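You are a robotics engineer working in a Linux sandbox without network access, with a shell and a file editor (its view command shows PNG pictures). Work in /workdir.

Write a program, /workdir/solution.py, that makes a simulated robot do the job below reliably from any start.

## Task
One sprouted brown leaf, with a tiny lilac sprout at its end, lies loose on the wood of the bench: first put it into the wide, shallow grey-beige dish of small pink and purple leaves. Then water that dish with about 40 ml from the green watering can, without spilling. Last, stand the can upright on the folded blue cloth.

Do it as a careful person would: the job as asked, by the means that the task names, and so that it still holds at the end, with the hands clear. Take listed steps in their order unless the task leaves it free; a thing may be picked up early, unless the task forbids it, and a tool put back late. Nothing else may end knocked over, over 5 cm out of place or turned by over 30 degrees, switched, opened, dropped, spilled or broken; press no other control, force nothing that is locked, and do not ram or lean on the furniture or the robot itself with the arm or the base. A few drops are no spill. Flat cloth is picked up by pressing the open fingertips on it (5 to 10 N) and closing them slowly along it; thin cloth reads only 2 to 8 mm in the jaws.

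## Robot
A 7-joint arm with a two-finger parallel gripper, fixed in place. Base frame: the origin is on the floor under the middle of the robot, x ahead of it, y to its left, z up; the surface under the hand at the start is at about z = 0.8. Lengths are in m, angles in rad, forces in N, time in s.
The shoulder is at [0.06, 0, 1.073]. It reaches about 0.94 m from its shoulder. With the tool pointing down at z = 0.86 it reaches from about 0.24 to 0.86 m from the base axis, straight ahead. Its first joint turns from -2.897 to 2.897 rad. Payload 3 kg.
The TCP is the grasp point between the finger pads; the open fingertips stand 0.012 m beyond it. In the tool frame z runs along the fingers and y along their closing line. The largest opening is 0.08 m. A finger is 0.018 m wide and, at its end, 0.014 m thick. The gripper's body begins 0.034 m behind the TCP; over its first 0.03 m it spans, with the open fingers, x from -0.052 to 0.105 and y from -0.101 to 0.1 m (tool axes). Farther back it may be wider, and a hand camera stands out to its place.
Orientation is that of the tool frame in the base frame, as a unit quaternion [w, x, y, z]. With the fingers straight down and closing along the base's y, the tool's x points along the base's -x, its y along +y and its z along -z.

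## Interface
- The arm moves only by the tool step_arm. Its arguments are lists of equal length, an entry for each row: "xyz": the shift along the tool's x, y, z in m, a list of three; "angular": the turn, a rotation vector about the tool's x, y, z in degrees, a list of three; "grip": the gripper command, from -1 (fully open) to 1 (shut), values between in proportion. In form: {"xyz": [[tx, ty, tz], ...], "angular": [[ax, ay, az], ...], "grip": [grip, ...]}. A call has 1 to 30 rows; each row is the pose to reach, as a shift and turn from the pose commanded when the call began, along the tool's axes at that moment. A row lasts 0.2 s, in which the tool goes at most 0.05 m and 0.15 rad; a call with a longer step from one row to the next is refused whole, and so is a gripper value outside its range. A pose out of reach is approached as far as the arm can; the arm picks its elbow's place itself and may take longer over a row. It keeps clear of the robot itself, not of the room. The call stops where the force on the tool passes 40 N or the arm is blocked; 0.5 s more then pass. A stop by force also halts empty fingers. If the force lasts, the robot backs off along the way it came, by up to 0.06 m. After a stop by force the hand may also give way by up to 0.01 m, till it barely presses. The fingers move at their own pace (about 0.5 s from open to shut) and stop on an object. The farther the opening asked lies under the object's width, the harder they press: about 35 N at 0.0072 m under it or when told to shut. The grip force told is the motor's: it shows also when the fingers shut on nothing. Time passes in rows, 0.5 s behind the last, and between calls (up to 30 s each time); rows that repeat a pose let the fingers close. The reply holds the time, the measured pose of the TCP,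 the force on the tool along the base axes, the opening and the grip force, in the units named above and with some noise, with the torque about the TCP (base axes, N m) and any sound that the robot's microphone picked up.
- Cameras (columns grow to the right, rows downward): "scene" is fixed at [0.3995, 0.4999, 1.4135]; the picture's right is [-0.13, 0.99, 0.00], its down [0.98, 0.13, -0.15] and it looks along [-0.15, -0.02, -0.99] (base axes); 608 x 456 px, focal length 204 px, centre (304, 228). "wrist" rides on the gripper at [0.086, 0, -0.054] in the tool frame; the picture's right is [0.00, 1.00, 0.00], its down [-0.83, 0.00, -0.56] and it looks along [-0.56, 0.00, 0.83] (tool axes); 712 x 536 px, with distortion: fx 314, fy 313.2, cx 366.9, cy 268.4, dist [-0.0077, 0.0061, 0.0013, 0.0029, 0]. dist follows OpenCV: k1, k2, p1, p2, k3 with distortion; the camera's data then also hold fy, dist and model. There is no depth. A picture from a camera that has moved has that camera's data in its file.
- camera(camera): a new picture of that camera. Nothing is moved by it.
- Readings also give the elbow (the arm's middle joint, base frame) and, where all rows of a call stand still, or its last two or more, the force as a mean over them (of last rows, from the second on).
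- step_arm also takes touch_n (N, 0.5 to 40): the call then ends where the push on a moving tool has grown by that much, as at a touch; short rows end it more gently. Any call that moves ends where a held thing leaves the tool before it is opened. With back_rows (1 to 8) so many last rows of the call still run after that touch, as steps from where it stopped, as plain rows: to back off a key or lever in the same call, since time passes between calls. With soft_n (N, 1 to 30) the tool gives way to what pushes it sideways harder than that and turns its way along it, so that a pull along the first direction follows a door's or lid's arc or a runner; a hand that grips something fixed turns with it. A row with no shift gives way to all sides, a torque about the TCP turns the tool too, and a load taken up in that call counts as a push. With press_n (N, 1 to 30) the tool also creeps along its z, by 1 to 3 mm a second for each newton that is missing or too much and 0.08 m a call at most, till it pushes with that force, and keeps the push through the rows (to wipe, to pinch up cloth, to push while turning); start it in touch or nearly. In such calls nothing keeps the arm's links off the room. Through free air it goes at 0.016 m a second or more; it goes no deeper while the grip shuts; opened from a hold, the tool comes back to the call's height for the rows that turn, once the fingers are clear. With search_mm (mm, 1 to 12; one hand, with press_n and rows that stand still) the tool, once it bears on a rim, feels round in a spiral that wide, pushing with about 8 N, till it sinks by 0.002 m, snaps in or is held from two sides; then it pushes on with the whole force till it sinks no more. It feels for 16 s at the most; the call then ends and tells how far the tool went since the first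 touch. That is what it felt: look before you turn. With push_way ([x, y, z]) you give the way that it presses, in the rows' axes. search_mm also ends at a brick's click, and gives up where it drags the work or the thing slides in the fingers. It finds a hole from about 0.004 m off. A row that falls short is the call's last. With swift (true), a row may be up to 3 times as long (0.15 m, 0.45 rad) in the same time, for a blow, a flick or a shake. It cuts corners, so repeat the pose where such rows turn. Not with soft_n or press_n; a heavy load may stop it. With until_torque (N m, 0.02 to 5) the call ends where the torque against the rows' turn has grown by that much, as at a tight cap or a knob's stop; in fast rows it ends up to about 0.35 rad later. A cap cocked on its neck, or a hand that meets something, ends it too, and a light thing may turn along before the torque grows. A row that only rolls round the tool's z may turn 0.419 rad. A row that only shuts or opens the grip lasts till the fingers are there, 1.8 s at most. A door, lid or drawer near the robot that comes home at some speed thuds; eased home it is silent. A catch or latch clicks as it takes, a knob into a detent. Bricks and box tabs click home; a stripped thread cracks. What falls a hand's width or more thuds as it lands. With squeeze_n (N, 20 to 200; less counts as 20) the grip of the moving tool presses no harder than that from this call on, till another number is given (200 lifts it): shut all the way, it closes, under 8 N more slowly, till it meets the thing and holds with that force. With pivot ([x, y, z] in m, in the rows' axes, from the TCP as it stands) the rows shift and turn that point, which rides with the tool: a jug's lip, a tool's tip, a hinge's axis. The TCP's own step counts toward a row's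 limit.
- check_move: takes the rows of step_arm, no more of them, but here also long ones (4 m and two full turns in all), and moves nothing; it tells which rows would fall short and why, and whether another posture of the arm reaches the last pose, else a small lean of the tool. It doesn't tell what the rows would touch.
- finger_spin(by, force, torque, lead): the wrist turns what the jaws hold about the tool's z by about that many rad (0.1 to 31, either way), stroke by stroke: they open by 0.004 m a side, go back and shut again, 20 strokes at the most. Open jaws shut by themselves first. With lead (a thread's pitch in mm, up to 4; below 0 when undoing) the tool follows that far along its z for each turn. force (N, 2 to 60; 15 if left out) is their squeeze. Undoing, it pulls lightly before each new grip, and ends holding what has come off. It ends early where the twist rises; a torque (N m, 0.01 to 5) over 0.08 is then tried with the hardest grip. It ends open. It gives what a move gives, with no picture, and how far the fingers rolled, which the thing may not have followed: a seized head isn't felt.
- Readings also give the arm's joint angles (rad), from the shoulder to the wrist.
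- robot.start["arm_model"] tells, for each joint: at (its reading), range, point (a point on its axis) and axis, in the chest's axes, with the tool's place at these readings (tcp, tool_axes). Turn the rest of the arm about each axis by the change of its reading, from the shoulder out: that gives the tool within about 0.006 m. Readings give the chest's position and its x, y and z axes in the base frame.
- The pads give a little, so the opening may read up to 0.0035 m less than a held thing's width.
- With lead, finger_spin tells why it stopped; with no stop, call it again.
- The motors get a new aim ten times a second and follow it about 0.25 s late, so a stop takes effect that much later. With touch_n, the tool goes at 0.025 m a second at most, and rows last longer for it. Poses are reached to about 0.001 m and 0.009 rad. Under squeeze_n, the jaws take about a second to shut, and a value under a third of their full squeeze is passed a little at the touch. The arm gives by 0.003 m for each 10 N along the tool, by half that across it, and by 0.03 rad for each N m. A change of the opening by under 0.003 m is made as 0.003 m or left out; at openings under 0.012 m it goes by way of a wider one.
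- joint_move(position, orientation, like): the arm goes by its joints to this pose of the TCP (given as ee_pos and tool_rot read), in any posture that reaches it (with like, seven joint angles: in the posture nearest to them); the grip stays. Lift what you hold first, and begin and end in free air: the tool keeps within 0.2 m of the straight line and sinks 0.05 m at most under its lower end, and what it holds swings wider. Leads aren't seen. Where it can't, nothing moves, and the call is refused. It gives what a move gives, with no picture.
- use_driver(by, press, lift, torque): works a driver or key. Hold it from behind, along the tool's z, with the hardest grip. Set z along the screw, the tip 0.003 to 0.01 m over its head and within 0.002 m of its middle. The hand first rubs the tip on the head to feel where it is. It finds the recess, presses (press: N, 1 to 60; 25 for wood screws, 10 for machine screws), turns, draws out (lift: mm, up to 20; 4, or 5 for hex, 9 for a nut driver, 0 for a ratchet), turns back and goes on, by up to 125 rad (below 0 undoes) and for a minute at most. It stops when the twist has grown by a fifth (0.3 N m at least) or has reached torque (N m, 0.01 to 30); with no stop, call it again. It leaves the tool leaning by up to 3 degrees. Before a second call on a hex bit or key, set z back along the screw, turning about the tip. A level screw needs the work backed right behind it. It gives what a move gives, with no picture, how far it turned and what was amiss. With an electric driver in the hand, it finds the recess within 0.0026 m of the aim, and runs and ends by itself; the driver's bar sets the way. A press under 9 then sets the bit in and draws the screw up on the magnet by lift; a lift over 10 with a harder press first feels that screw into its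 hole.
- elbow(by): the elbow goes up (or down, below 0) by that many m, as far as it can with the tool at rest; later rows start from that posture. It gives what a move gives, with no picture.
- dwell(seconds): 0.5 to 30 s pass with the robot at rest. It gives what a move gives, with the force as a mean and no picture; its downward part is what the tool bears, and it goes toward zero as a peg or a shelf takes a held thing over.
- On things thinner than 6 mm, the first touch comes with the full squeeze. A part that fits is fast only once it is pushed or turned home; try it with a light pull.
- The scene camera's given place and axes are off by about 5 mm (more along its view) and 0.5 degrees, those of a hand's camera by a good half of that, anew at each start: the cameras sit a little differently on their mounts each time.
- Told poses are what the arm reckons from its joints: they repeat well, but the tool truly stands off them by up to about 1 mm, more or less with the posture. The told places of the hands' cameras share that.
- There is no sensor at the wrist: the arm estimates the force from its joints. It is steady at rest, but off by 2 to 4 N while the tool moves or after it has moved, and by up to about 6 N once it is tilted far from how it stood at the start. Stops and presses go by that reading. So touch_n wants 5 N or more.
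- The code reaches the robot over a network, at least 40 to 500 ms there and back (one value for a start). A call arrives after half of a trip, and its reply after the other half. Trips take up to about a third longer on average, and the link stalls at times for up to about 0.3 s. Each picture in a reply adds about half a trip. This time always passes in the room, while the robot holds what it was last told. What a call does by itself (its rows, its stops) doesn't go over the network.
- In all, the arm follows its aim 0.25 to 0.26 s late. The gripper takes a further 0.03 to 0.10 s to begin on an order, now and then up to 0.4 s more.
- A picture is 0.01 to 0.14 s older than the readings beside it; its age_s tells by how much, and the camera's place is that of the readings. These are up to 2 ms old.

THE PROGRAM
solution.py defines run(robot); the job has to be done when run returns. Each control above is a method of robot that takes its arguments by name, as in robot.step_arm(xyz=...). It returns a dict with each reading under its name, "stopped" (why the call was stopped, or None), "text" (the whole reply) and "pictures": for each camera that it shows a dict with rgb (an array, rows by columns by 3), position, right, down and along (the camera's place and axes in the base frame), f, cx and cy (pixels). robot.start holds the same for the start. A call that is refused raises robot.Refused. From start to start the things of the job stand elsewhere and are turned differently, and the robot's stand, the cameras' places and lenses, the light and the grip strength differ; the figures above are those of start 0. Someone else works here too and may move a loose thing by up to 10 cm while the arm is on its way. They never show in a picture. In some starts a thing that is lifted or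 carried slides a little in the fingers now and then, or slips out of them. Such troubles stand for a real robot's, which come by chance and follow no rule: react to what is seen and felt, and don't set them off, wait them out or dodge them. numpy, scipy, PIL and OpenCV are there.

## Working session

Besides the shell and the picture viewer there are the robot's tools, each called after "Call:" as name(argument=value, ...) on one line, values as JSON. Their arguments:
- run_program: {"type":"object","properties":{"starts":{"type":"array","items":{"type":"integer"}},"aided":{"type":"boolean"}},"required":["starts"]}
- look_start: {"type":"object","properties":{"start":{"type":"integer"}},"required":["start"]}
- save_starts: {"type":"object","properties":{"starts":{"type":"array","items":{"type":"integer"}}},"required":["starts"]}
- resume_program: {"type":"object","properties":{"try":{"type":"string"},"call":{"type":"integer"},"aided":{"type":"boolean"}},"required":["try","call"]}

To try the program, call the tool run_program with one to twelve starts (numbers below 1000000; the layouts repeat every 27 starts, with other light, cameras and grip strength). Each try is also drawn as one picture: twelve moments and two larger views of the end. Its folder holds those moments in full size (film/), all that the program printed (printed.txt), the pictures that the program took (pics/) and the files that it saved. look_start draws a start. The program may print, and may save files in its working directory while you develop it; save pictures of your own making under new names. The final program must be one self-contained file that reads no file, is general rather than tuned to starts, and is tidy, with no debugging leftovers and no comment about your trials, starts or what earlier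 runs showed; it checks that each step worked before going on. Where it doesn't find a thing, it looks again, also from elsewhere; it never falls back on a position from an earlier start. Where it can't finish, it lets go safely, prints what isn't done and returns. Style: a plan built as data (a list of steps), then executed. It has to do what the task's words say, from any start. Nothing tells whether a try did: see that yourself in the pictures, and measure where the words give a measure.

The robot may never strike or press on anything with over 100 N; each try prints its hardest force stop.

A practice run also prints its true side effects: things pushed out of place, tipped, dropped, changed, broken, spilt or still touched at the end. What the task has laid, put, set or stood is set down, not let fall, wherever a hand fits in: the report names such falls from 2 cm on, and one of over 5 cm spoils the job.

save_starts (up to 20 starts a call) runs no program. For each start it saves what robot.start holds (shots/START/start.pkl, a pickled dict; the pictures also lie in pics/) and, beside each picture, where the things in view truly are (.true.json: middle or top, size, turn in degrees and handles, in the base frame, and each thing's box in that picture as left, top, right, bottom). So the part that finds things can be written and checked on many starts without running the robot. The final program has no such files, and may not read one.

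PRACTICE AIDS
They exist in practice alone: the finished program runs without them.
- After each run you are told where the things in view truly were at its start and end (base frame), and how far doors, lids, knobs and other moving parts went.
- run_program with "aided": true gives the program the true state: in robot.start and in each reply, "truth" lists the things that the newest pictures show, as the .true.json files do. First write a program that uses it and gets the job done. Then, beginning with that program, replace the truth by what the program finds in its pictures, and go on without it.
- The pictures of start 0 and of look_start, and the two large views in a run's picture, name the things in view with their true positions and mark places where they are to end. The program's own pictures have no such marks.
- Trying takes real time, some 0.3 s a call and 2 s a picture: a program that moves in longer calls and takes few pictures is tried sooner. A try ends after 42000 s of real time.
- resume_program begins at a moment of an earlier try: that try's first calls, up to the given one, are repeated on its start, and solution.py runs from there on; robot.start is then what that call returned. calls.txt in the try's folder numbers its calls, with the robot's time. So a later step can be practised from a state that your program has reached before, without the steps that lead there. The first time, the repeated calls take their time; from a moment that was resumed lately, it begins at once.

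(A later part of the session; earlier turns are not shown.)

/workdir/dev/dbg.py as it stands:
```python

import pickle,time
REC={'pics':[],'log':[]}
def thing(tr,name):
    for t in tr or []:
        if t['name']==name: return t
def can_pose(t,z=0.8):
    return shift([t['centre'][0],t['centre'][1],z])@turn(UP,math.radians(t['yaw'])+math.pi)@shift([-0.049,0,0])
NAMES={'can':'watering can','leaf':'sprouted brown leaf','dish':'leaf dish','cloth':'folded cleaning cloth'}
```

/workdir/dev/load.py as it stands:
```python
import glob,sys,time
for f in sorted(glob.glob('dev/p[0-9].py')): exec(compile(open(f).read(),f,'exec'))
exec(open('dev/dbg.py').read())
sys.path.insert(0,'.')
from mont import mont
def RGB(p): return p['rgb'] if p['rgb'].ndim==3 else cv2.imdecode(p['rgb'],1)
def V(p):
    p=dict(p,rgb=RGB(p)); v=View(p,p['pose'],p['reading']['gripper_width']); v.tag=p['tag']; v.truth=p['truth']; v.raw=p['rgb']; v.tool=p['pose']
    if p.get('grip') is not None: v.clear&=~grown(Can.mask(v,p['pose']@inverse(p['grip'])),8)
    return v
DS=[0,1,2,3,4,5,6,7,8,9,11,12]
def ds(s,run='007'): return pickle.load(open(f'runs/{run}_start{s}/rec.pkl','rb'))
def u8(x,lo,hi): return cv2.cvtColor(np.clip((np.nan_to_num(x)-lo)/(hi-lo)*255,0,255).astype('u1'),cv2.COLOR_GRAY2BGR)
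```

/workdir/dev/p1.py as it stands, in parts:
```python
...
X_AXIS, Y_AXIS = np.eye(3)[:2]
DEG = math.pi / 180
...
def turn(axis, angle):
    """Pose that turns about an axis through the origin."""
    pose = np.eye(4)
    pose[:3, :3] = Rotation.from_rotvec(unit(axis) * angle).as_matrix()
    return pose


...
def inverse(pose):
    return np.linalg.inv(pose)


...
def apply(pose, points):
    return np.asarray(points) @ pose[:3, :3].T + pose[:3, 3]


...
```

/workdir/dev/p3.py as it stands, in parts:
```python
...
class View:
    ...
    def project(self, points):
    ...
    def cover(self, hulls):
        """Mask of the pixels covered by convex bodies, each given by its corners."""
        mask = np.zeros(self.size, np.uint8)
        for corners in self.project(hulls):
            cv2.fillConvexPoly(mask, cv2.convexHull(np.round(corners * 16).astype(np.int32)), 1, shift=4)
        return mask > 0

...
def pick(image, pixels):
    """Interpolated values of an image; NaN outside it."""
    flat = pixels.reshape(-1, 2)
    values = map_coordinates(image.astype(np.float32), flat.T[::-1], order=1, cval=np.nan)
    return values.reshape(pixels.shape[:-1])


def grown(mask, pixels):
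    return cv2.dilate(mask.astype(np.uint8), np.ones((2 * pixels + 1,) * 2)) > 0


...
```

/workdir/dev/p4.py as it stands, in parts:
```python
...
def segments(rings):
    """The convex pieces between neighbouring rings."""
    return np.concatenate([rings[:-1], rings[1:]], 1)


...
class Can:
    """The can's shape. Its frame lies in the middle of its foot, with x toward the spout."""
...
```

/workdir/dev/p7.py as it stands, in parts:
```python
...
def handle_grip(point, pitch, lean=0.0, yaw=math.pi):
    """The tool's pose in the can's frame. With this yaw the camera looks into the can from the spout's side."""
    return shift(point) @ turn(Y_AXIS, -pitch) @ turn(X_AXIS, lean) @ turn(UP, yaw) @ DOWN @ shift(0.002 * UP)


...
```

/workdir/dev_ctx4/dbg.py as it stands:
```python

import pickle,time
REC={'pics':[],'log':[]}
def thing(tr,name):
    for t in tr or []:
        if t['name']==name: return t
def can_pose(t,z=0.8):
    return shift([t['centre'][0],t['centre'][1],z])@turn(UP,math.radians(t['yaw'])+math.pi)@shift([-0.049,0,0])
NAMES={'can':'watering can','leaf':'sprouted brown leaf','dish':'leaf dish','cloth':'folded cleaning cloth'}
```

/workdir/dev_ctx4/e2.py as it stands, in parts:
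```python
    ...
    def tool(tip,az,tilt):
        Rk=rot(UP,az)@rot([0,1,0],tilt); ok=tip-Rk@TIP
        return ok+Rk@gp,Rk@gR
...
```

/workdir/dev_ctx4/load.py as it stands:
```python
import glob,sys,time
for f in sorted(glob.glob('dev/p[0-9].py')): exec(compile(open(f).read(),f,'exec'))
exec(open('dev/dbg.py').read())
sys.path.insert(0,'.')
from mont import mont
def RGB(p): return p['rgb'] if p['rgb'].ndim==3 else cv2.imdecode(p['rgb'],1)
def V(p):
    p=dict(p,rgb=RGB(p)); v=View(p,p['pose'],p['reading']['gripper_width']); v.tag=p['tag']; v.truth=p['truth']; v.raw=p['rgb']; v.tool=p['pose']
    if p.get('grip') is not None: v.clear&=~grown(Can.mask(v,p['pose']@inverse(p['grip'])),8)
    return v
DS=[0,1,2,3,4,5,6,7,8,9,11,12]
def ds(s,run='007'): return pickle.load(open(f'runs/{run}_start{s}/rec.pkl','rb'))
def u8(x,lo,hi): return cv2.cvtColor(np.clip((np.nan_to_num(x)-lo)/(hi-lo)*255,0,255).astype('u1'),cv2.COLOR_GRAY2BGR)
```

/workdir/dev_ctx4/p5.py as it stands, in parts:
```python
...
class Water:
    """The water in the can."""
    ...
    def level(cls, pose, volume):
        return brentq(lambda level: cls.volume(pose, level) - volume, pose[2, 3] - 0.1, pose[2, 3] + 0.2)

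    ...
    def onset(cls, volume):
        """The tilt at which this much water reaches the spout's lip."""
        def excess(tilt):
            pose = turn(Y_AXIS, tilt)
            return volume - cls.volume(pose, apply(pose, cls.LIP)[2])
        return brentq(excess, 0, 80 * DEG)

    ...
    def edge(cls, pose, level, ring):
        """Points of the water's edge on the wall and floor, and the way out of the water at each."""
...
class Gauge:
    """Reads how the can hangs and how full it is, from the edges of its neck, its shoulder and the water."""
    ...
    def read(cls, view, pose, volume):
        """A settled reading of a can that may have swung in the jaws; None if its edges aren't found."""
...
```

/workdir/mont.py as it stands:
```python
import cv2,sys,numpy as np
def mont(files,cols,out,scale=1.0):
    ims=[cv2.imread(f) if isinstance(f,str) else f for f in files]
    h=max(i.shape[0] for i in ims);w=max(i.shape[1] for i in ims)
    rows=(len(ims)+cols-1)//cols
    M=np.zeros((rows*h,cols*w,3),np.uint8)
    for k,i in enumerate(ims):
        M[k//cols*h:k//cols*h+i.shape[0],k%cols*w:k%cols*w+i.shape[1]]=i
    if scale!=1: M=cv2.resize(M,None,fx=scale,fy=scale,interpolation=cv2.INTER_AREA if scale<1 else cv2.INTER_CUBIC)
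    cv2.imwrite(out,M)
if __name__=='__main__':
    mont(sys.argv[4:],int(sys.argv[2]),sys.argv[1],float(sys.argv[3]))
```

Call:
run_program(starts=[2,16,26,13], aided=true)

```text
start 2: the program ran to its end; ended at 228 s after 143 calls; force stops 0; side effects: none; picture: runs/026_start2/film.png
truly, at the start (base frame, m): sprouted brown leaf middle [0.307, 0.548, 0.809], turned 21.0 degrees; leaf dish middle [0.294, 0.825, 0.819], turned 0.0 degrees; watering can middle [0.537, 0.535, 0.894], turned 15.0 degrees; folded cleaning cloth middle [0.571, 0.309, 0.81], turned -2.0 degrees; callused leaf middle [-0.011, 0.566, 0.809], turned 0.0 degrees; callused leaf middle [0.039, 0.567, 0.809], turned 0.0 degrees; callused leaf middle [-0.03, 0.596, 0.81], turned 0.0 degrees; wide clay saucer middle [0.01, 0.595, 0.811], turned 0.0 degrees; callused leaf middle [0.047, 0.596, 0.81], turned 0.0 degrees; callused leaf middle [0.034, 0.624, 0.808], turned 0.0 degrees; leaf brush middle [-0.21, 0.57, 0.805], turned 20.0 degrees; bare long green leaf middle [-0.02, 0.759, 0.873], turned 0.0 degrees; sprouted yellowed leaf middle [0.001, 0.768, 0.874], turned 0.0 degrees; sprouted long green leaf middle [-0.038, 0.768, 0.875], turned 0.0 degrees; sprouted shrivelled leaf middle [-0.058, 0.776, 0.873], turned 1.0 degrees; sprouted long green leaf middle [0.024, 0.772, 0.874], turned 0.0 degrees
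truly, at the end (base frame, m): leaf dish middle [0.294, 0.825, 0.819], turned 0.0 degrees; watering can middle [0.605, 0.329, 0.914], turned -160.0 degrees; folded cleaning cloth middle [0.571, 0.309, 0.81], turned -2.0 degrees
Poured 42 ml.
Done.

start 16: the program ran to its end; ended at 297 s after 200 calls; force stops 0; side effects: none; picture: runs/026_start16/film.png
truly, at the start (base frame, m): sprouted brown leaf middle [0.26, 0.539, 0.809], turned -109.0 degrees; leaf dish middle [0.244, 0.825, 0.819], turned 0.0 degrees; watering can middle [0.581, 0.558, 0.894], turned 141.0 degrees; folded cleaning cloth middle [0.109, 0.339, 0.81], turned -144.0 degrees; callused leaf middle [-0.011, 0.567, 0.809], turned 0.0 degrees; callused leaf middle [-0.003, 0.596, 0.81], turned 0.0 degrees; callused leaf middle [-0.061, 0.566, 0.809], turned 0.0 degrees; wide clay saucer middle [-0.04, 0.595, 0.811], turned 0.0 degrees; callused leaf middle [-0.016, 0.624, 0.808], turned 0.0 degrees
truly, at the end (base frame, m): sprouted brown leaf middle [0.237, 0.832, 0.829], turned -119.0 degrees; leaf dish middle [0.244, 0.825, 0.819], turned 0.0 degrees; watering can middle [0.143, 0.322, 0.914], turned 149.0 degrees; folded cleaning cloth middle [0.109, 0.339, 0.81], turned -144.0 degrees; callused leaf middle [-0.011, 0.567, 0.809], turned 0.0 degrees; callused leaf middle [-0.061, 0.566, 0.809], turned 0.0 degrees; callused leaf middle [-0.003, 0.596, 0.81], turned 0.0 degrees; wide clay saucer middle [-0.04, 0.595, 0.811], turned 0.0 degrees
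Trouble: the can isn't in the fingers.
Trouble: the dish hasn't got its water.
Trouble: the can isn't where it was.
Trouble: the dish hasn't got its water.
Trouble: the water in the can isn't seen.
Trouble: the dish hasn't got its water.
Poured 43 ml.
Done.

start 26: the program ran to its end; ended at 189 s after 96 calls; force stops 0; side effects: watering can is still touched; picture: runs/026_start26/film.png
truly, at the start (base frame, m): sprouted brown leaf middle [0.245, 0.535, 0.809], turned -24.0 degrees; leaf dish middle [0.194, 0.825, 0.819], turned 0.0 degrees; watering can middle [0.475, 0.568, 0.894], turned -178.0 degrees; folded cleaning cloth middle [0.111, 0.314, 0.81], turned 174.0 degrees; callused leaf middle [-0.111, 0.566, 0.809], turned 0.0 degrees; callused leaf middle [-0.061, 0.567, 0.809], turned 0.0 degrees; callused leaf middle [-0.13, 0.596, 0.81], turned 0.0 degrees; wide clay saucer middle [-0.09, 0.595, 0.811], turned 0.0 degrees; callused leaf middle [-0.053, 0.596, 0.81], turned 0.0 degrees; callused leaf middle [-0.066, 0.624, 0.808], turned 0.0 degrees; bare long green leaf middle [-0.12, 0.759, 0.873], turned 0.0 degrees; leaf brush middle [-0.31, 0.57, 0.805], turned 20.0 degrees; sprouted yellowed leaf middle [-0.099, 0.768, 0.874], turned 0.0 degrees; sprouted long green leaf middle [-0.138, 0.768, 0.875], turned 0.0 degrees; sprouted long green leaf middle [-0.076, 0.772, 0.874], turned 0.0 degrees; sprouted shrivelled leaf middle [-0.158, 0.776, 0.873], turned 1.0 degrees
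truly, at the end (base frame, m): sprouted brown leaf middle [0.191, 0.801, 0.834], turned 51.0 degrees; leaf dish middle [0.194, 0.825, 0.819], turned 0.0 degrees; watering can middle [0.258, 0.591, 0.893], turned -150.0 degrees; folded cleaning cloth middle [0.111, 0.314, 0.81], turned 174.0 degrees; bare green leaf middle [0.215, 0.738, 0.821], turned 0.0 degrees; sprouted shrivelled leaf middle [0.177, 0.758, 0.823], turned 0.0 degrees; sprouted pink leaf middle [0.146, 0.754, 0.824], turned 0.0 degrees; sprouted purple leaf middle [0.218, 0.776, 0.823], turned 0.0 degrees; bare shrivelled leaf middle [0.263, 0.765, 0.82], turned 3.0 degrees; sprouted pink leaf middle [0.164, 0.798, 0.824], turned 0.0 degrees; bare green leaf middle [0.127, 0.794, 0.821], turned 0.0 degrees; sprouted purple leaf middle [0.247, 0.802, 0.823], turned 0.0 degrees; callused leaf middle [-0.053, 0.596, 0.81], turned 0.0 degrees; callused leaf middle [-0.061, 0.567, 0.809], turned 0.0 degrees; sprouted pink leaf middle [0.208, 0.816, 0.824], turned 0.0 degrees; callused leaf middle [-0.066, 0.624, 0.808], turned 0.0 degrees
Trouble: the water in the can isn't seen.
Trouble: the dish hasn't got its water.
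Trouble: the can doesn't get down onto its place.
Trouble: the dish hasn't got its water.
Trouble: the can doesn't get down onto its place.
Trouble: the dish hasn't got its water.
Trouble: the can doesn't get down onto its place.
Trouble: the dish hasn't got its water.
Trouble: the can doesn't get down onto its place.
Trouble: the dish hasn't got its water.
Trouble: the can doesn't get down onto its place.
Trouble: the dish hasn't got its water.
Trouble: the can doesn't get down onto its place.
Not done: water the dish; stand the can on the cloth.

start 13: the program ran to its end; ended at 365 s after 230 calls; force stops 0; side effects: none; picture: runs/026_start13/film.png
truly, at the start (base frame, m): sprouted brown leaf middle [0.327, 0.516, 0.809], turned -143.0 degrees; leaf dish middle [0.294, 0.825, 0.819], turned 0.0 degrees; watering can middle [0.674, 0.529, 0.894], turned 180.0 degrees; folded cleaning cloth middle [0.168, 0.327, 0.81], turned -128.0 degrees; callused leaf middle [-0.011, 0.566, 0.809], turned 0.0 degrees; callused leaf middle [-0.03, 0.596, 0.81], turned 0.0 degrees; callused leaf middle [0.039, 0.567, 0.809], turned 0.0 degrees; wide clay saucer middle [0.01, 0.595, 0.811], turned 0.0 degrees; callused leaf middle [0.047, 0.596, 0.81], turned 0.0 degrees; callused leaf middle [0.034, 0.624, 0.808], turned 0.0 degrees; leaf brush middle [-0.21, 0.57, 0.805], turned 20.0 degrees; bare long green leaf middle [-0.02, 0.759, 0.873], turned 0.0 degrees; sprouted long green leaf middle [-0.038, 0.768, 0.875], turned 0.0 degrees; sprouted yellowed leaf middle [0.001, 0.768, 0.874], turned 0.0 degrees; sprouted shrivelled leaf middle [-0.058, 0.776, 0.873], turned 1.0 degrees; sprouted long green leaf middle [0.024, 0.772, 0.874],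 turned 0.0 degrees
truly, at the end (base frame, m): sprouted brown leaf middle [0.277, 0.787, 0.836], turned -166.0 degrees; leaf dish middle [0.294, 0.825, 0.819], turned 0.0 degrees; watering can middle [0.201, 0.316, 0.914], turned 150.0 degrees; folded cleaning cloth middle [0.168, 0.327, 0.81], turned -128.0 degrees; callused leaf middle [0.039, 0.567, 0.809], turned 0.0 degrees; callused leaf middle [-0.011, 0.566, 0.809], turned 0.0 degrees; callused leaf middle [0.047, 0.596, 0.81], turned 0.0 degrees; wide clay saucer middle [0.01, 0.595, 0.811], turned 0.0 degrees
Trouble: the water in the can isn't seen.
Trouble: the dish hasn't got its water.
Poured 42 ml.
Done.
```

```bash
cd /workdir && cut -c1-175 runs/026_start26/log.txt | tr -s ' ' | head -95
```

```text
 0.0 > search dish leaf can cloth
 4.0 travel [80. 39. 42. 80. 0. 0.] route 0 cost 0.60 len 0.45 q [ 1.25 -0.55 0.11 2.23 0.05 1.46 -0.06]
 4.0 find dish (0.197 0.820 0.800 h0) err [ 3. -5.] 0 [1. 0.544 0.445 0.178]
 4.0 find leaf (0.245 0.542 0.800 h117) err [-3. 6.] 141 
 4.0 find can (0.430 0.568 0.800 h2) err [4. 2.] -0 share 0.90
 4.0 find cloth (0.113 0.321 0.820 h0) err [-1. -7.] -174 
 4.0 > look_at dish
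 4.0 ranked 6 of 9 1 [0.28 0.66 0.66]
 8.6 travel [81. 73. 26. 81. -0. -6.] route 0 cost 0.38 len 0.38 q [ 1.3 0.54 0.14 1.36 -0.08 1.14 0.04]
 8.6 find dish (0.194 0.826 0.800 h0) err [0. 1.] 0 [1. 0.636 0.451 0.197]
 8.6 ranked 8 of 30 15 [0.11 0.71 0.72]
 8.6 > take leaf
 8.6 ranked 8 of 30 15 [0.11 0.71 0.72]
 12.4 travel [71. 57. 9. 33. 0. 0.] route 0 cost 0.31 len 0.31 q [ 1.23 0.32 0. 2.15 -0. 0.66 0.67]
 12.4 sight leaf True (0.245 0.538 0.800 h120) err [-2. 3.] 144 
 17.0 send True {'touch_n': 12} z 0.8138 aim 0.8135 w 0.08 0.1 F [-0.3, 1.1, 1.2] 
 20.1 pinch 0.0508 2.4
 20.1 holding True 0.0508 2.4
 20.8 send False {} z 0.8150 aim 0.8538 w 0.0508 1.9 F [-0.2, 1.3, 1.0] stopped in row 1: the held thing left the tool; the commanded pose is now the measured one 
 20.8 holding True 0.0508 1.9
 23.3 holding True 0.0508 2.0
 23.3 > bring_leaf_to_dish
 23.3 ranked 34 of 40 12 [2.41 2.47 2.66]
 28.5 holding True 0.0508 1.6
 28.5 travel [81. 82. 8. 81. -0. -7.] route 9 cost 0.47 len 0.47 q [ 1.35 1.09 0.12 0.89 -0.12 1.04 0.04]
 28.5 find dish False False [0.5 0.392 0.169 0.06 ]
 28.5 > look_at dish
 28.5 ranked 6 of 9 1 [0.21 0.57 0.58]
 32.2 holding True 0.0508 2.0
 32.2 travel [81. 74. 26. 81. -0. -6.] route 0 cost 0.20 len 0.20 q [ 1.29 0.57 0.17 1.32 -0.1 1.16 0.05]
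 32.2 find dish (0.194 0.826 0.800 h0) err [0. 1.] 0 [0.875 0.65 0.477 0.195]
 32.2 > bring_leaf_to_dish
 32.2 ranked 34 of 40 12 [2.31 2.38 2.41]
 36.0 holding True 0.0508 1.9
 36.0 travel [81. 82. 8. 81. -0. -7.] route 0 cost 0.20 len 0.20 q [ 1.34 1.09 0.14 0.88 -0.15 1.05 0.05]
 38.9 send True {'touch_n': 8} z 0.8436 aim 0.8440 w 0.0508 2.4 F [-0.3, 0.9, -0.1] 
 38.9 holding True 0.0508 2.4
 38.9 > let_go
 47.3 travel [81. 74. 26. 81. -0. -6.] route 0 cost 0.16 len 0.16 q [ 1.3 0.56 0.15 1.34 -0.09 1.14 0.05]
 47.3 changed 0.91715974
 47.3 ranked 3 of 3 0 [0.21 0.7 1.19]
 47.3 > look_at can
 47.3 ranked 9 of 9 1 [0.21 0.33 0.58]
 51.5 travel [54. 60. 36. 54. -0. -6.] route 0 cost 0.34 len 0.34 q [ 0.96 0.07 -0.01 1.78 -0. 1.2 0. ]
 51.5 find can (0.432 0.568 0.800 h2) err [6. 2.] -0 share 0.72
 51.5 > take can
 51.5 ranked 3 of 3 0 [0.2 0.69 1.18]
 57.7 travel [ 61. 65. 25. 182. -0. 15.] route 0 cost 0.47 len 0.47 q [ 0.97 0.26 0.16 1.83 -0.34 0.96 -1.87]
 57.7 sight can True (0.422 0.567 0.800 h1) err [-3. 1.] -1 share 0.66
 62.3 send True {'touch_n': 12} z 0.9758 aim 0.9751 w 0.08 0.1 F [0.5, 0.9, 0.0] 
 64.7 send True {'squeeze_n': 200} z 0.9747 aim 0.9758 w 0.016 23.9 F [-0.8, 1.5, 0.2] 
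 67.3 gauge tilt 4.3 V 400.0 UNSEEN pitch 19.1 off [-1. -1. 3.] Fz None
 67.3 > look_at dish
 67.3 ranked 15 of 48 2 [0.05 0.06 0.07]
 72.6 travel [ 72. 63. 31. 195. -0. 19.] route 5 cost 0.45 len 0.44 q [ 1.06 0.16 0.28 1.83 -0.4 1.03 -1.87]
 72.6 gauge tilt 15.7 V 400.0 UNSEEN pitch 35.0 off [-4. -2. 3.] Fz None
 72.6 find dish (0.190 0.820 0.800 h0) err [-4. -5.] 0 [1. 0.747 0.566 0.15 ]
 72.6 ranked 20 of 36 12 [0.86 1.22 1.27]
 78.4 elbow [ 1.14 0.2 0.38 2.05 -0.78 0.45 -2.08] [0. 0.001] 
 78.4 travel [ 86. 66. 25. 241. -0. 35.] route 0 cost 0.23 len 0.23 q [ 1.14 0.2 0.38 2.05 -0.78 0.45 -2.08]
 80.2 gauge tilt 4.4 V 400.0 UNSEEN pitch 39.0 off [-4. -3. 4.] Fz -6.37
 83.5 tip 10.00 
 85.3 gauge tilt 15.2 V 400.0 UNSEEN pitch 40.3 off [-4. -3. 3.] Fz -6.11
 88.6 tip 10.00 
 90.5 gauge tilt 25.5 V 400.0 UNSEEN pitch 40.4 off [-5. -3. 3.] Fz -5.0
 92.5 tip 4.40 
 94.3 gauge tilt 29.8 V 400.0 UNSEEN pitch 40.3 off [-5. -3. 3.] Fz -5.14
 96.6 gauge tilt 29.8 V 400.0 UNSEEN pitch 40.3 off [-5. -3. 3.] Fz -5.16
 98.8 gauge tilt 30.2 V 400.0 UNSEEN pitch 40.7 off [-5. -3. 3.] Fz -5.2
 101.0 gauge tilt 30.0 V 400.0 UNSEEN pitch 40.4 off [-5. -3. 3.] Fz -5.18
 103.2 gauge tilt 29.8 V 400.0 UNSEEN pitch 40.3 off [-5. -3. 3.] Fz -5.17
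 103.2 > recover
 108.2 tip -29.81 
 108.2 > move_can
 108.2 > park_can
 108.2 > set_down
 108.2 ranked 240 of 444 205 [0.25 0.3 0.36]
 111.6 travel [ 77. 57. 23. 210. -0. 40.] route 0 cost 0.33 len 0.18 q [ 1.18 -0. 0.24 2.32 -1.06 0.62 -1.42]
 116.7 send False {'touch_n': 7} z 0.9914 aim 0.9674 w 0.016 23.9 F [-1.1, 0.5, -5.3] stopped in row 10: the force on the tool changed by as much as was asked; the command
 118.4 send False {'touch_n': 7} z 0.9916 aim 0.9673 w 0.016 23.5 F [-0.5, 1.5, -4.3] stopped in row 4: the force on the tool changed by as much as was asked; the commande
 120.1 send False {'touch_n': 7} z 0.9914 aim 0.9674 w 0.016 23.9 F [-1.0, 0.9, -3.9] stopped in row 5: the force on the tool changed by as much as was asked; the commande
 121.9 send False {'touch_n': 7} z 0.9911 aim 0.9674 w 0.016 24.3 F [-1.1, 1.0, -3.8] stopped in row 5: the force on the tool changed by as much as was asked; the commande
 121.9 !! set_down the can doesn't get down onto its place
 121.9 > recover
 123.2 tip 0.36 
 123.2 > move_can
 123.2 > park_can
 123.2 > set_down
 123.2 ranked 240 of 444 205 [0.2 0.26 0.27]
 125.2 travel [ 77. 57. 23. 210. -0. 40.] route 0 cost 0.03 len 0.03 q [ 1.16 -0. 0.26 2.32 -1.04 0.61 -1.43]
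 130.2 send False {'touch_n': 7} z 0.9927 aim 0.9675 w 0.016 24.0 F [-0.8, 0.8, -3.5] stopped in row 9: the force on the tool changed by as much as was asked; the commande
 131.9 send False {'touch_n': 7} z 0.9926 aim 0.9674 w 0.016 24.4 F [-0.9, 0.5, -2.5] stopped in row 5: the force on the tool changed by as much as was asked; the commande
 133.7 send False {'touch_n': 7} z 0.9923 aim 0.9674 w 0.016 24.3 F [-0.4, 0.7, -3.1] stopped in row 5: the force on the tool changed by as much as was asked; the commande
 135.4 send False {'touch_n': 7} z 0.9924 aim 0.9673 w 0.016 24.3 F [-0.2, -0.2, -2.4] stopped in row 4: the force on the tool changed by as much as was asked; the command
 135.4 !! set_down the can doesn't get down onto its place
```

```bash
cd /workdir && cat dev/show.py; python dev/show.py 026_start26 3 0.6 67.3 72.6 80.2 90.5 96.6 103.2; for s in 16 13; do echo == $s; grep -E "gauge|tip |!!|> (take|recover|park|pour|set)" runs/026_start$s/log.txt | sed 's/gauge tilt//; s/off.*Fz//' | tr -s ' ' | tr '\n' '|' | cut -c1-2300; echo; done
```

```text
exec(open('dev/load.py').read())
d=pickle.load(open(f'runs/{sys.argv[1]}/rec.pkl','rb'))
if len(sys.argv)==2: print([(p['n'],p['reading']['clock'],p['tag']) for p in d['pics'] if p['rgb'] is not None]); sys.exit()
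ims=[]
for t in sys.argv[4:]:
    t,_,k=t.partition('+'); n=min(d['pics'],key=lambda p:abs(p['reading']['clock']-float(t)))['n']+int(k or 0); p=d['pics'][n]
    im=RGB(p)[...,::-1].copy(); cv2.putText(im,'%d %.1f %s'%(n,p['reading']['clock'],p['tag']),(5,20),0,0.6,(0,255,255),2); ims.append(im)
mont(ims,int(sys.argv[2]),'v/a.png',float(sys.argv[3]))
== 16
 7.9 > take leaf| 45.6 > take can| 59.0 0.3 V 328.8 pitch 15.0 None| 63.6 15.3 V 328.8 UNSEEN pitch 30.6 None| 70.9 20.6 V 328.8 UNSEEN pitch 51.2 -4.97| 73.6 tip 10.00 | 75.2 25.4 V 328.8 UNSEEN pitch 46.2 -4.27| 77.5 tip 6.29 | 79.0 25.3 V 328.8 UNSEEN pitch 39.8 -4.04| 81.3 tip 6.34 | 82.9 24.3 V 328.8 UNSEEN pitch 32.4 -3.77| 84.7 !! tip the can isn't in the fingers| 84.7 > recover| 97.1 !! look_at the can isn't where it was| 97.1 > recover| 106.3 > take can| 123.3 0.2 V 322.9 pitch 15.1 None| 127.5 15.5 V 322.9 UNSEEN pitch 31.0 None| 132.7 1.6 V 322.9 UNSEEN pitch 32.0 -4.18| 135.4 tip 10.00 | 137.0 11.0 V 322.9 UNSEEN pitch 31.9 -4.85| 139.7 tip 10.00 | 141.2 20.9 V 322.9 UNSEEN pitch 31.9 -4.68| 143.9 tip 10.00 | 145.5 31.8 V 322.9 UNSEEN pitch 32.5 -2.8| 147.2 31.9 V 322.9 UNSEEN pitch 32.6 -2.8| 148.8 31.6 V 322.9 UNSEEN pitch 32.3 -2.84| 150.5 31.9 V 322.9 UNSEEN pitch 32.6 -2.89| 152.2 31.8 V 322.9 UNSEEN pitch 32.5 -2.89| 152.2 > recover| 156.7 tip -31.83 | 156.7 > park_can| 156.7 > set_down| 175.8 > take can| 190.6 0.1 V 326.6 pitch 15.0 None| 193.5 0.7 V 329.1 pitch 15.8 None| 199.3 0.3 V 326.8 pitch 16.3 -4.18| 202.0 tip 10.00 | 203.6 10.8 V 331.4 pitch 16.7 -5.38| 206.3 tip 10.00 | 207.9 21.0 V 326.5 pitch 17.1 -5.15| 210.6 tip 10.00 | 212.2 30.9 V 330.6 pitch 17.1 -4.27| 213.4 tip 0.76 | 215.0 31.8 V 328.5 pitch 17.1 -4.08| 216.7 31.7 V 333.2 pitch 17.0 -4.07| 218.3 31.8 V 330.2 pitch 17.1 -4.06| 220.0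 31.6 V 335.6 pitch 16.9 -4.04| 221.7 31.8 V 330.4 pitch 17.1 -4.1| 221.7 31.7 V 332.1 pitch 17.0 -4.1| 223.2 tip 0.70 | 224.4 32.6 V 331.5 pitch 17.0 -4.27| 225.9 32.5 V 336.2 pitch 16.9 -4.27| 227.4 32.6 V 332.4 pitch 17.0 -4.29| 228.7 tip 0.70 | 229.9 33.2 V 329.1 pitch 17.1 -3.18| 231.4 33.2 V 328.9 pitch 17.0 -3.2| 232.8 33.0 V 334.6 pitch 16.8 -3.2| 234.1 tip 0.70 | 235.3 33.7 V 330.0 pitch 17.0 -2.97| 236.8 33.7 V 327.4 pitch 17.0 -2.95| 238.3 33.7 V 327.1 pitch 17.0 -2.96| 239.8 33.5 V 330.8 pitch 16.8 -2.96| 241.0 tip 0.70 | 242.2 34.4 V 320.0 pitch 16.9 -3.66| 243.7 34.5 V 314.8 pitch 17.0 -3.61| 245.2 34.4 V 310.9 pitch 16.9 -3.55| 246.7 34.4 V 306.5 pitch 16.9 -3.49| 248.2 34.4 V 304.5 pitch 16.9 -3.49| 249.7 34.4 V 301.5 pitch 16.9 -3.45| 251.1 34.4 V 301.7 pitch 16.9 -3.45| 252.6 34.4 V 303.3 pitch 16.9 -3.47| 253.9 tip 0.26 | 255.

== 13
 12.8 > take leaf| 72.1 > take can| 88.9 -0.6 V 249.7 pitch 14.2 None| 93.9 7.6 V 253.5 pitch 21.7 None| 100.5 0.2 V 253.5 UNSEEN pitch 22.0 -3.56| 103.9 tip 10.00 | 105.7 10.2 V 259.4 pitch 22.0 -2.39| 109.0 tip 10.00 | 110.8 24.8 V 259.4 UNSEEN pitch 26.6 -3.05| 113.8 tip 8.67 | 115.7 33.6 V 258.4 pitch 27.1 -4.05| 117.9 33.7 V 259.4 pitch 27.2 -4.06| 120.2 33.7 V 258.5 pitch 27.2 -4.07| 122.5 33.7 V 258.8 pitch 27.3 -4.04| 124.7 33.7 V 258.7 pitch 27.3 -4.03| 124.7 33.7 V 258.6 pitch 27.3 -4.03| 127.2 tip 0.70 | 128.7 34.8 V 258.4 pitch 27.5 -2.74| 130.8 34.8 V 258.7 pitch 27.4 -2.76| 132.8 34.8 V 258.7 UNSEEN pitch 27.4 -2.78| 134.9 tip -4.00 | 136.5 30.8 V 258.7 UNSEEN pitch 27.2 -3.29| 138.7 30.7 V 258.7 UNSEEN pitch 27.1 -3.26| 141.0 30.8 V 258.7 UNSEEN pitch 27.2 -3.21| 143.2 30.8 V 258.7 UNSEEN pitch 27.1 -3.23| 143.2 > recover| 148.4 tip -30.75 | 148.4 > park_can| 148.4 > set_down| 169.6 > take can| 186.2 -0.4 V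 249.4 pitch 14.7 None| 189.4 0.1 V 250.6 pitch 14.9 None| 197.7 -0.2 V 253.0 pitch 14.7 -2.79| 200.9 tip 10.00 | 202.8 10.1 V 253.5 pitch 15.0 -4.92| 206.0 tip 10.00 | 207.8 20.3 V 255.8 pitch 15.1 -3.38| 211.1 tip 10.00 | 212.9 30.2 V 258.4 pitch 15.3 -4.04| 215.0 tip 3.32 | 216.8 33.4 V 256.5 pitch 15.2 -5.43| 219.1 33.4 V 255.7 pitch 15.2 -5.47| 221.4 33.4 V 256.6 pitch 15.2 -5.52| 223.6 33.3 V 256.4 pitch 15.1 -5.52| 225.9 33.3 V 255.8 pitch 15.1 -5.52| 225.9 33.2 V 256.7 pitch 15.0 -5.52| 228.4 tip 0.82 | 229.9 34.4 V 256.9 pitch 15.2 -5.44| 231.9 34.3 V 256.2 pitch 15.1 -5.41| 234.0 34.3 V 256.0 pitch 15.0 -5.4| 235.9 tip 0.70 | 237.3 34.9 V 256.6 pitch 14.9 -5.54| 239.4 34.8 V 255.8 pitch 14.8 -5.54| 241.5 34.8 V 255.4 pitch 14.8 -5.52| 243.3 tip 0.70 | 244.8 35.4 V 255.2 pitch 14.7 -4.66| 246.9 35.3 V 255.1 pitch 14.6 -4.68| 248.9 35.4 V 254.5 pitch 14.7 -4.71| 250.9 tip 0.70 | 252.3 35.9 V 248.8 pitch 14.5 -3.93| 254.4 35.9 V 242.0 pitch 14.5 -3.85| 256.4 35.8 V 238.6 pitch 14.4 -3.81| 258.6 35.8 V 239.1 pitch 14.4 -3.81| 260.6 35.8 V 238.4 pitch 14.4 -3.84| 262.5 tip 0.44 | 264.0 35.9 V 237.2 pitch 14.3 -3.62| 266.0 35.8 V 237.4 pitch 14.2 -3.61| 268.1 35.8 V 237.0 pitch 14.2 -3.63| 269.9 tip 0.41 | 271.4 36.2 V 232.1 pitch 14.2 -4.07| 273.5 36.2 V 228.3 pitch 14.1 -4.01| 275.6 36.2 V 227.9 pitch 14.1 -4.02| 277.7 36.2 V 228.1 pitch
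```

View /workdir/v/a.png

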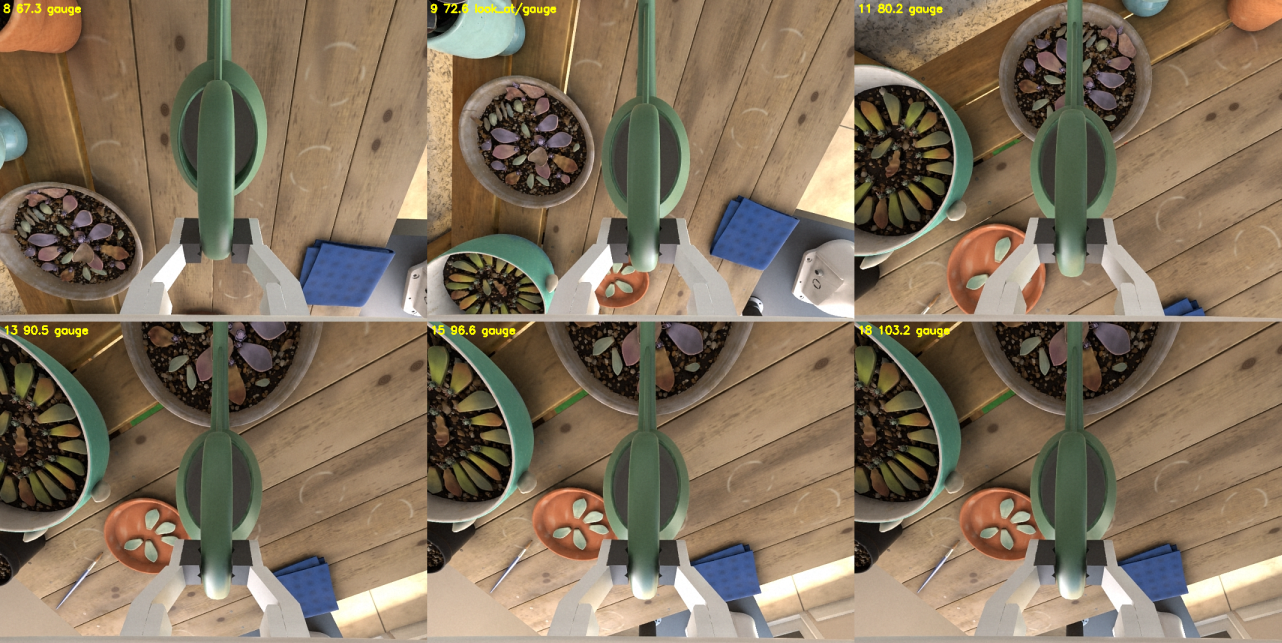

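View /workdir/runs/026_start26/film.png

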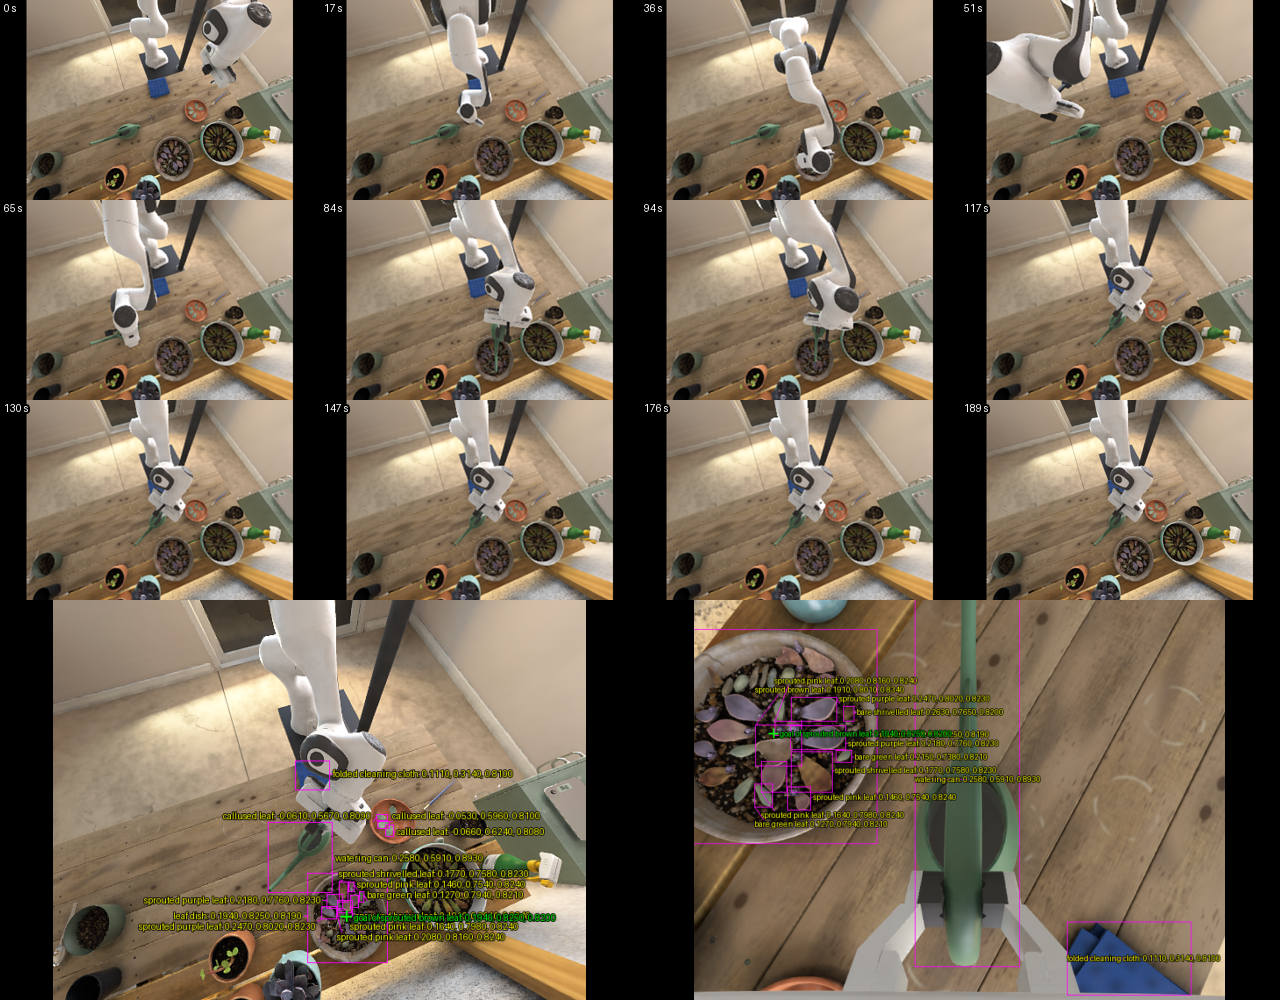

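```bash
cd /workdir && cat > dev/t12.py <<'EOF'
exec(open('dev/load.py').read())
d=ds(16,'026'); p=[p for p in d['pics'] if 'gauge' in p['tag']][0]; v=V(p); cam=inverse(p['pose'])@v.pose
def shown(Vol,pitch,tilt,hold=Can.HOLD):
    pose=turn(Y_AXIS,tilt); tool=pose@handle_grip(hold,pitch*DEG); v.pose=tool@cam
    w,_=Water.edge(pose,Water.level(pose,Vol),Gauge.RING); w=apply(pose,w); px=v.project(w)
    handle=grown(v.cover(apply(pose,segments(Can.PARTS[1][8:]))),4)
    return ((pick(handle,px)<0.5)&(pick(grown(~v.cover([apply(pose,Gauge.NECK)]),4),px)<0.5)).sum()
for Vol in (200,250,300,350,400,450,500):
    print(Vol,'onset %.1f'%(Water.onset(Vol)/DEG),'brink',[int(shown(Vol,pt,Water.onset(Vol))) for pt in range(0,41,5)],'at20',[int(shown(Vol,pt,20*DEG)) for pt in range(0,41,5)],'at0',[int(shown(Vol,pt,0.001)) for pt in range(0,41,5)])
d=ds(26,'026'); p=[p for p in d['pics'] if 'gauge' in p['tag']][0]; v=V(p)
for V0 in (250,300,350,400,450,500):
    r=Gauge.read(v,p['pose']@p['hang'],V0); print(V0,r and r.volume, r and (np.split(r.shown,3)[2].sum(),np.split(r.found,3)[2].sum()))
EOF
python dev/t12.py; python - <<'EOF'
import sys; sys.path.insert(0,'/workdir')
exec(open('/workdir/dev/load.py').read())
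ims=[]
for s,ts in ((26,(67.3,)),(16,(190.6,203.6,207.9,216.7)),(13,(115.7,))):
    d=ds(s,'026')
    for t in ts:
        p=min(d['pics'],key=lambda p:abs(p['reading']['clock']-t)); ims.append(RGB(p)[60:400,240:480,::-1].copy())
mont(ims,6,'v/a.png',0.95)
EOF
```

```text
200 onset 37.8 brink [25, 26, 26, 26, 27, 28, 26, 20, 12] at20 [23, 23, 23, 25, 25, 24, 15, 0, 0] at0 [24, 25, 25, 26, 25, 17, 0, 0, 0]
250 onset 36.3 brink [22, 22, 22, 24, 25, 22, 20, 9, 2] at20 [22, 22, 24, 23, 24, 20, 6, 0, 0] at0 [24, 23, 25, 23, 21, 4, 0, 0, 0]
300 onset 34.9 brink [22, 22, 22, 20, 21, 19, 13, 0, 0] at20 [23, 23, 22, 21, 20, 15, 0, 0, 0] at0 [22, 23, 22, 19, 13, 0, 0, 0, 0]
350 onset 33.6 brink [20, 20, 22, 20, 18, 16, 7, 0, 0] at20 [22, 21, 20, 21, 16, 10, 0, 0, 0] at0 [23, 21, 20, 15, 3, 0, 0, 0, 0]
400 onset 32.4 brink [20, 21, 20, 18, 17, 11, 0, 0, 0] at20 [20, 21, 20, 17, 12, 3, 0, 0, 0] at0 [20, 17, 16, 8, 0, 0, 0, 0, 0]
450 onset 31.1 brink [20, 19, 18, 17, 13, 7, 0, 0, 0] at20 [19, 19, 17, 14, 7, 0, 0, 0, 0] at0 [18, 15, 11, 0, 0, 0, 0, 0, 0]
500 onset 29.7 brink [18, 17, 16, 14, 10, 0, 0, 0, 0] at20 [19, 16, 14, 10, 2, 0, 0, 0, 0] at0 [15, 9, 1, 0, 0, 0, 0, 0, 0]
250 None (np.int64(10), np.int64(10))
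300 None (np.int64(10), np.int64(10))
350 None (np.int64(10), np.int64(10))
400 None (np.int64(0), np.int64(0))
450 None (np.int64(0), np.int64(0))
500 None (np.int64(0), np.int64(0))
```

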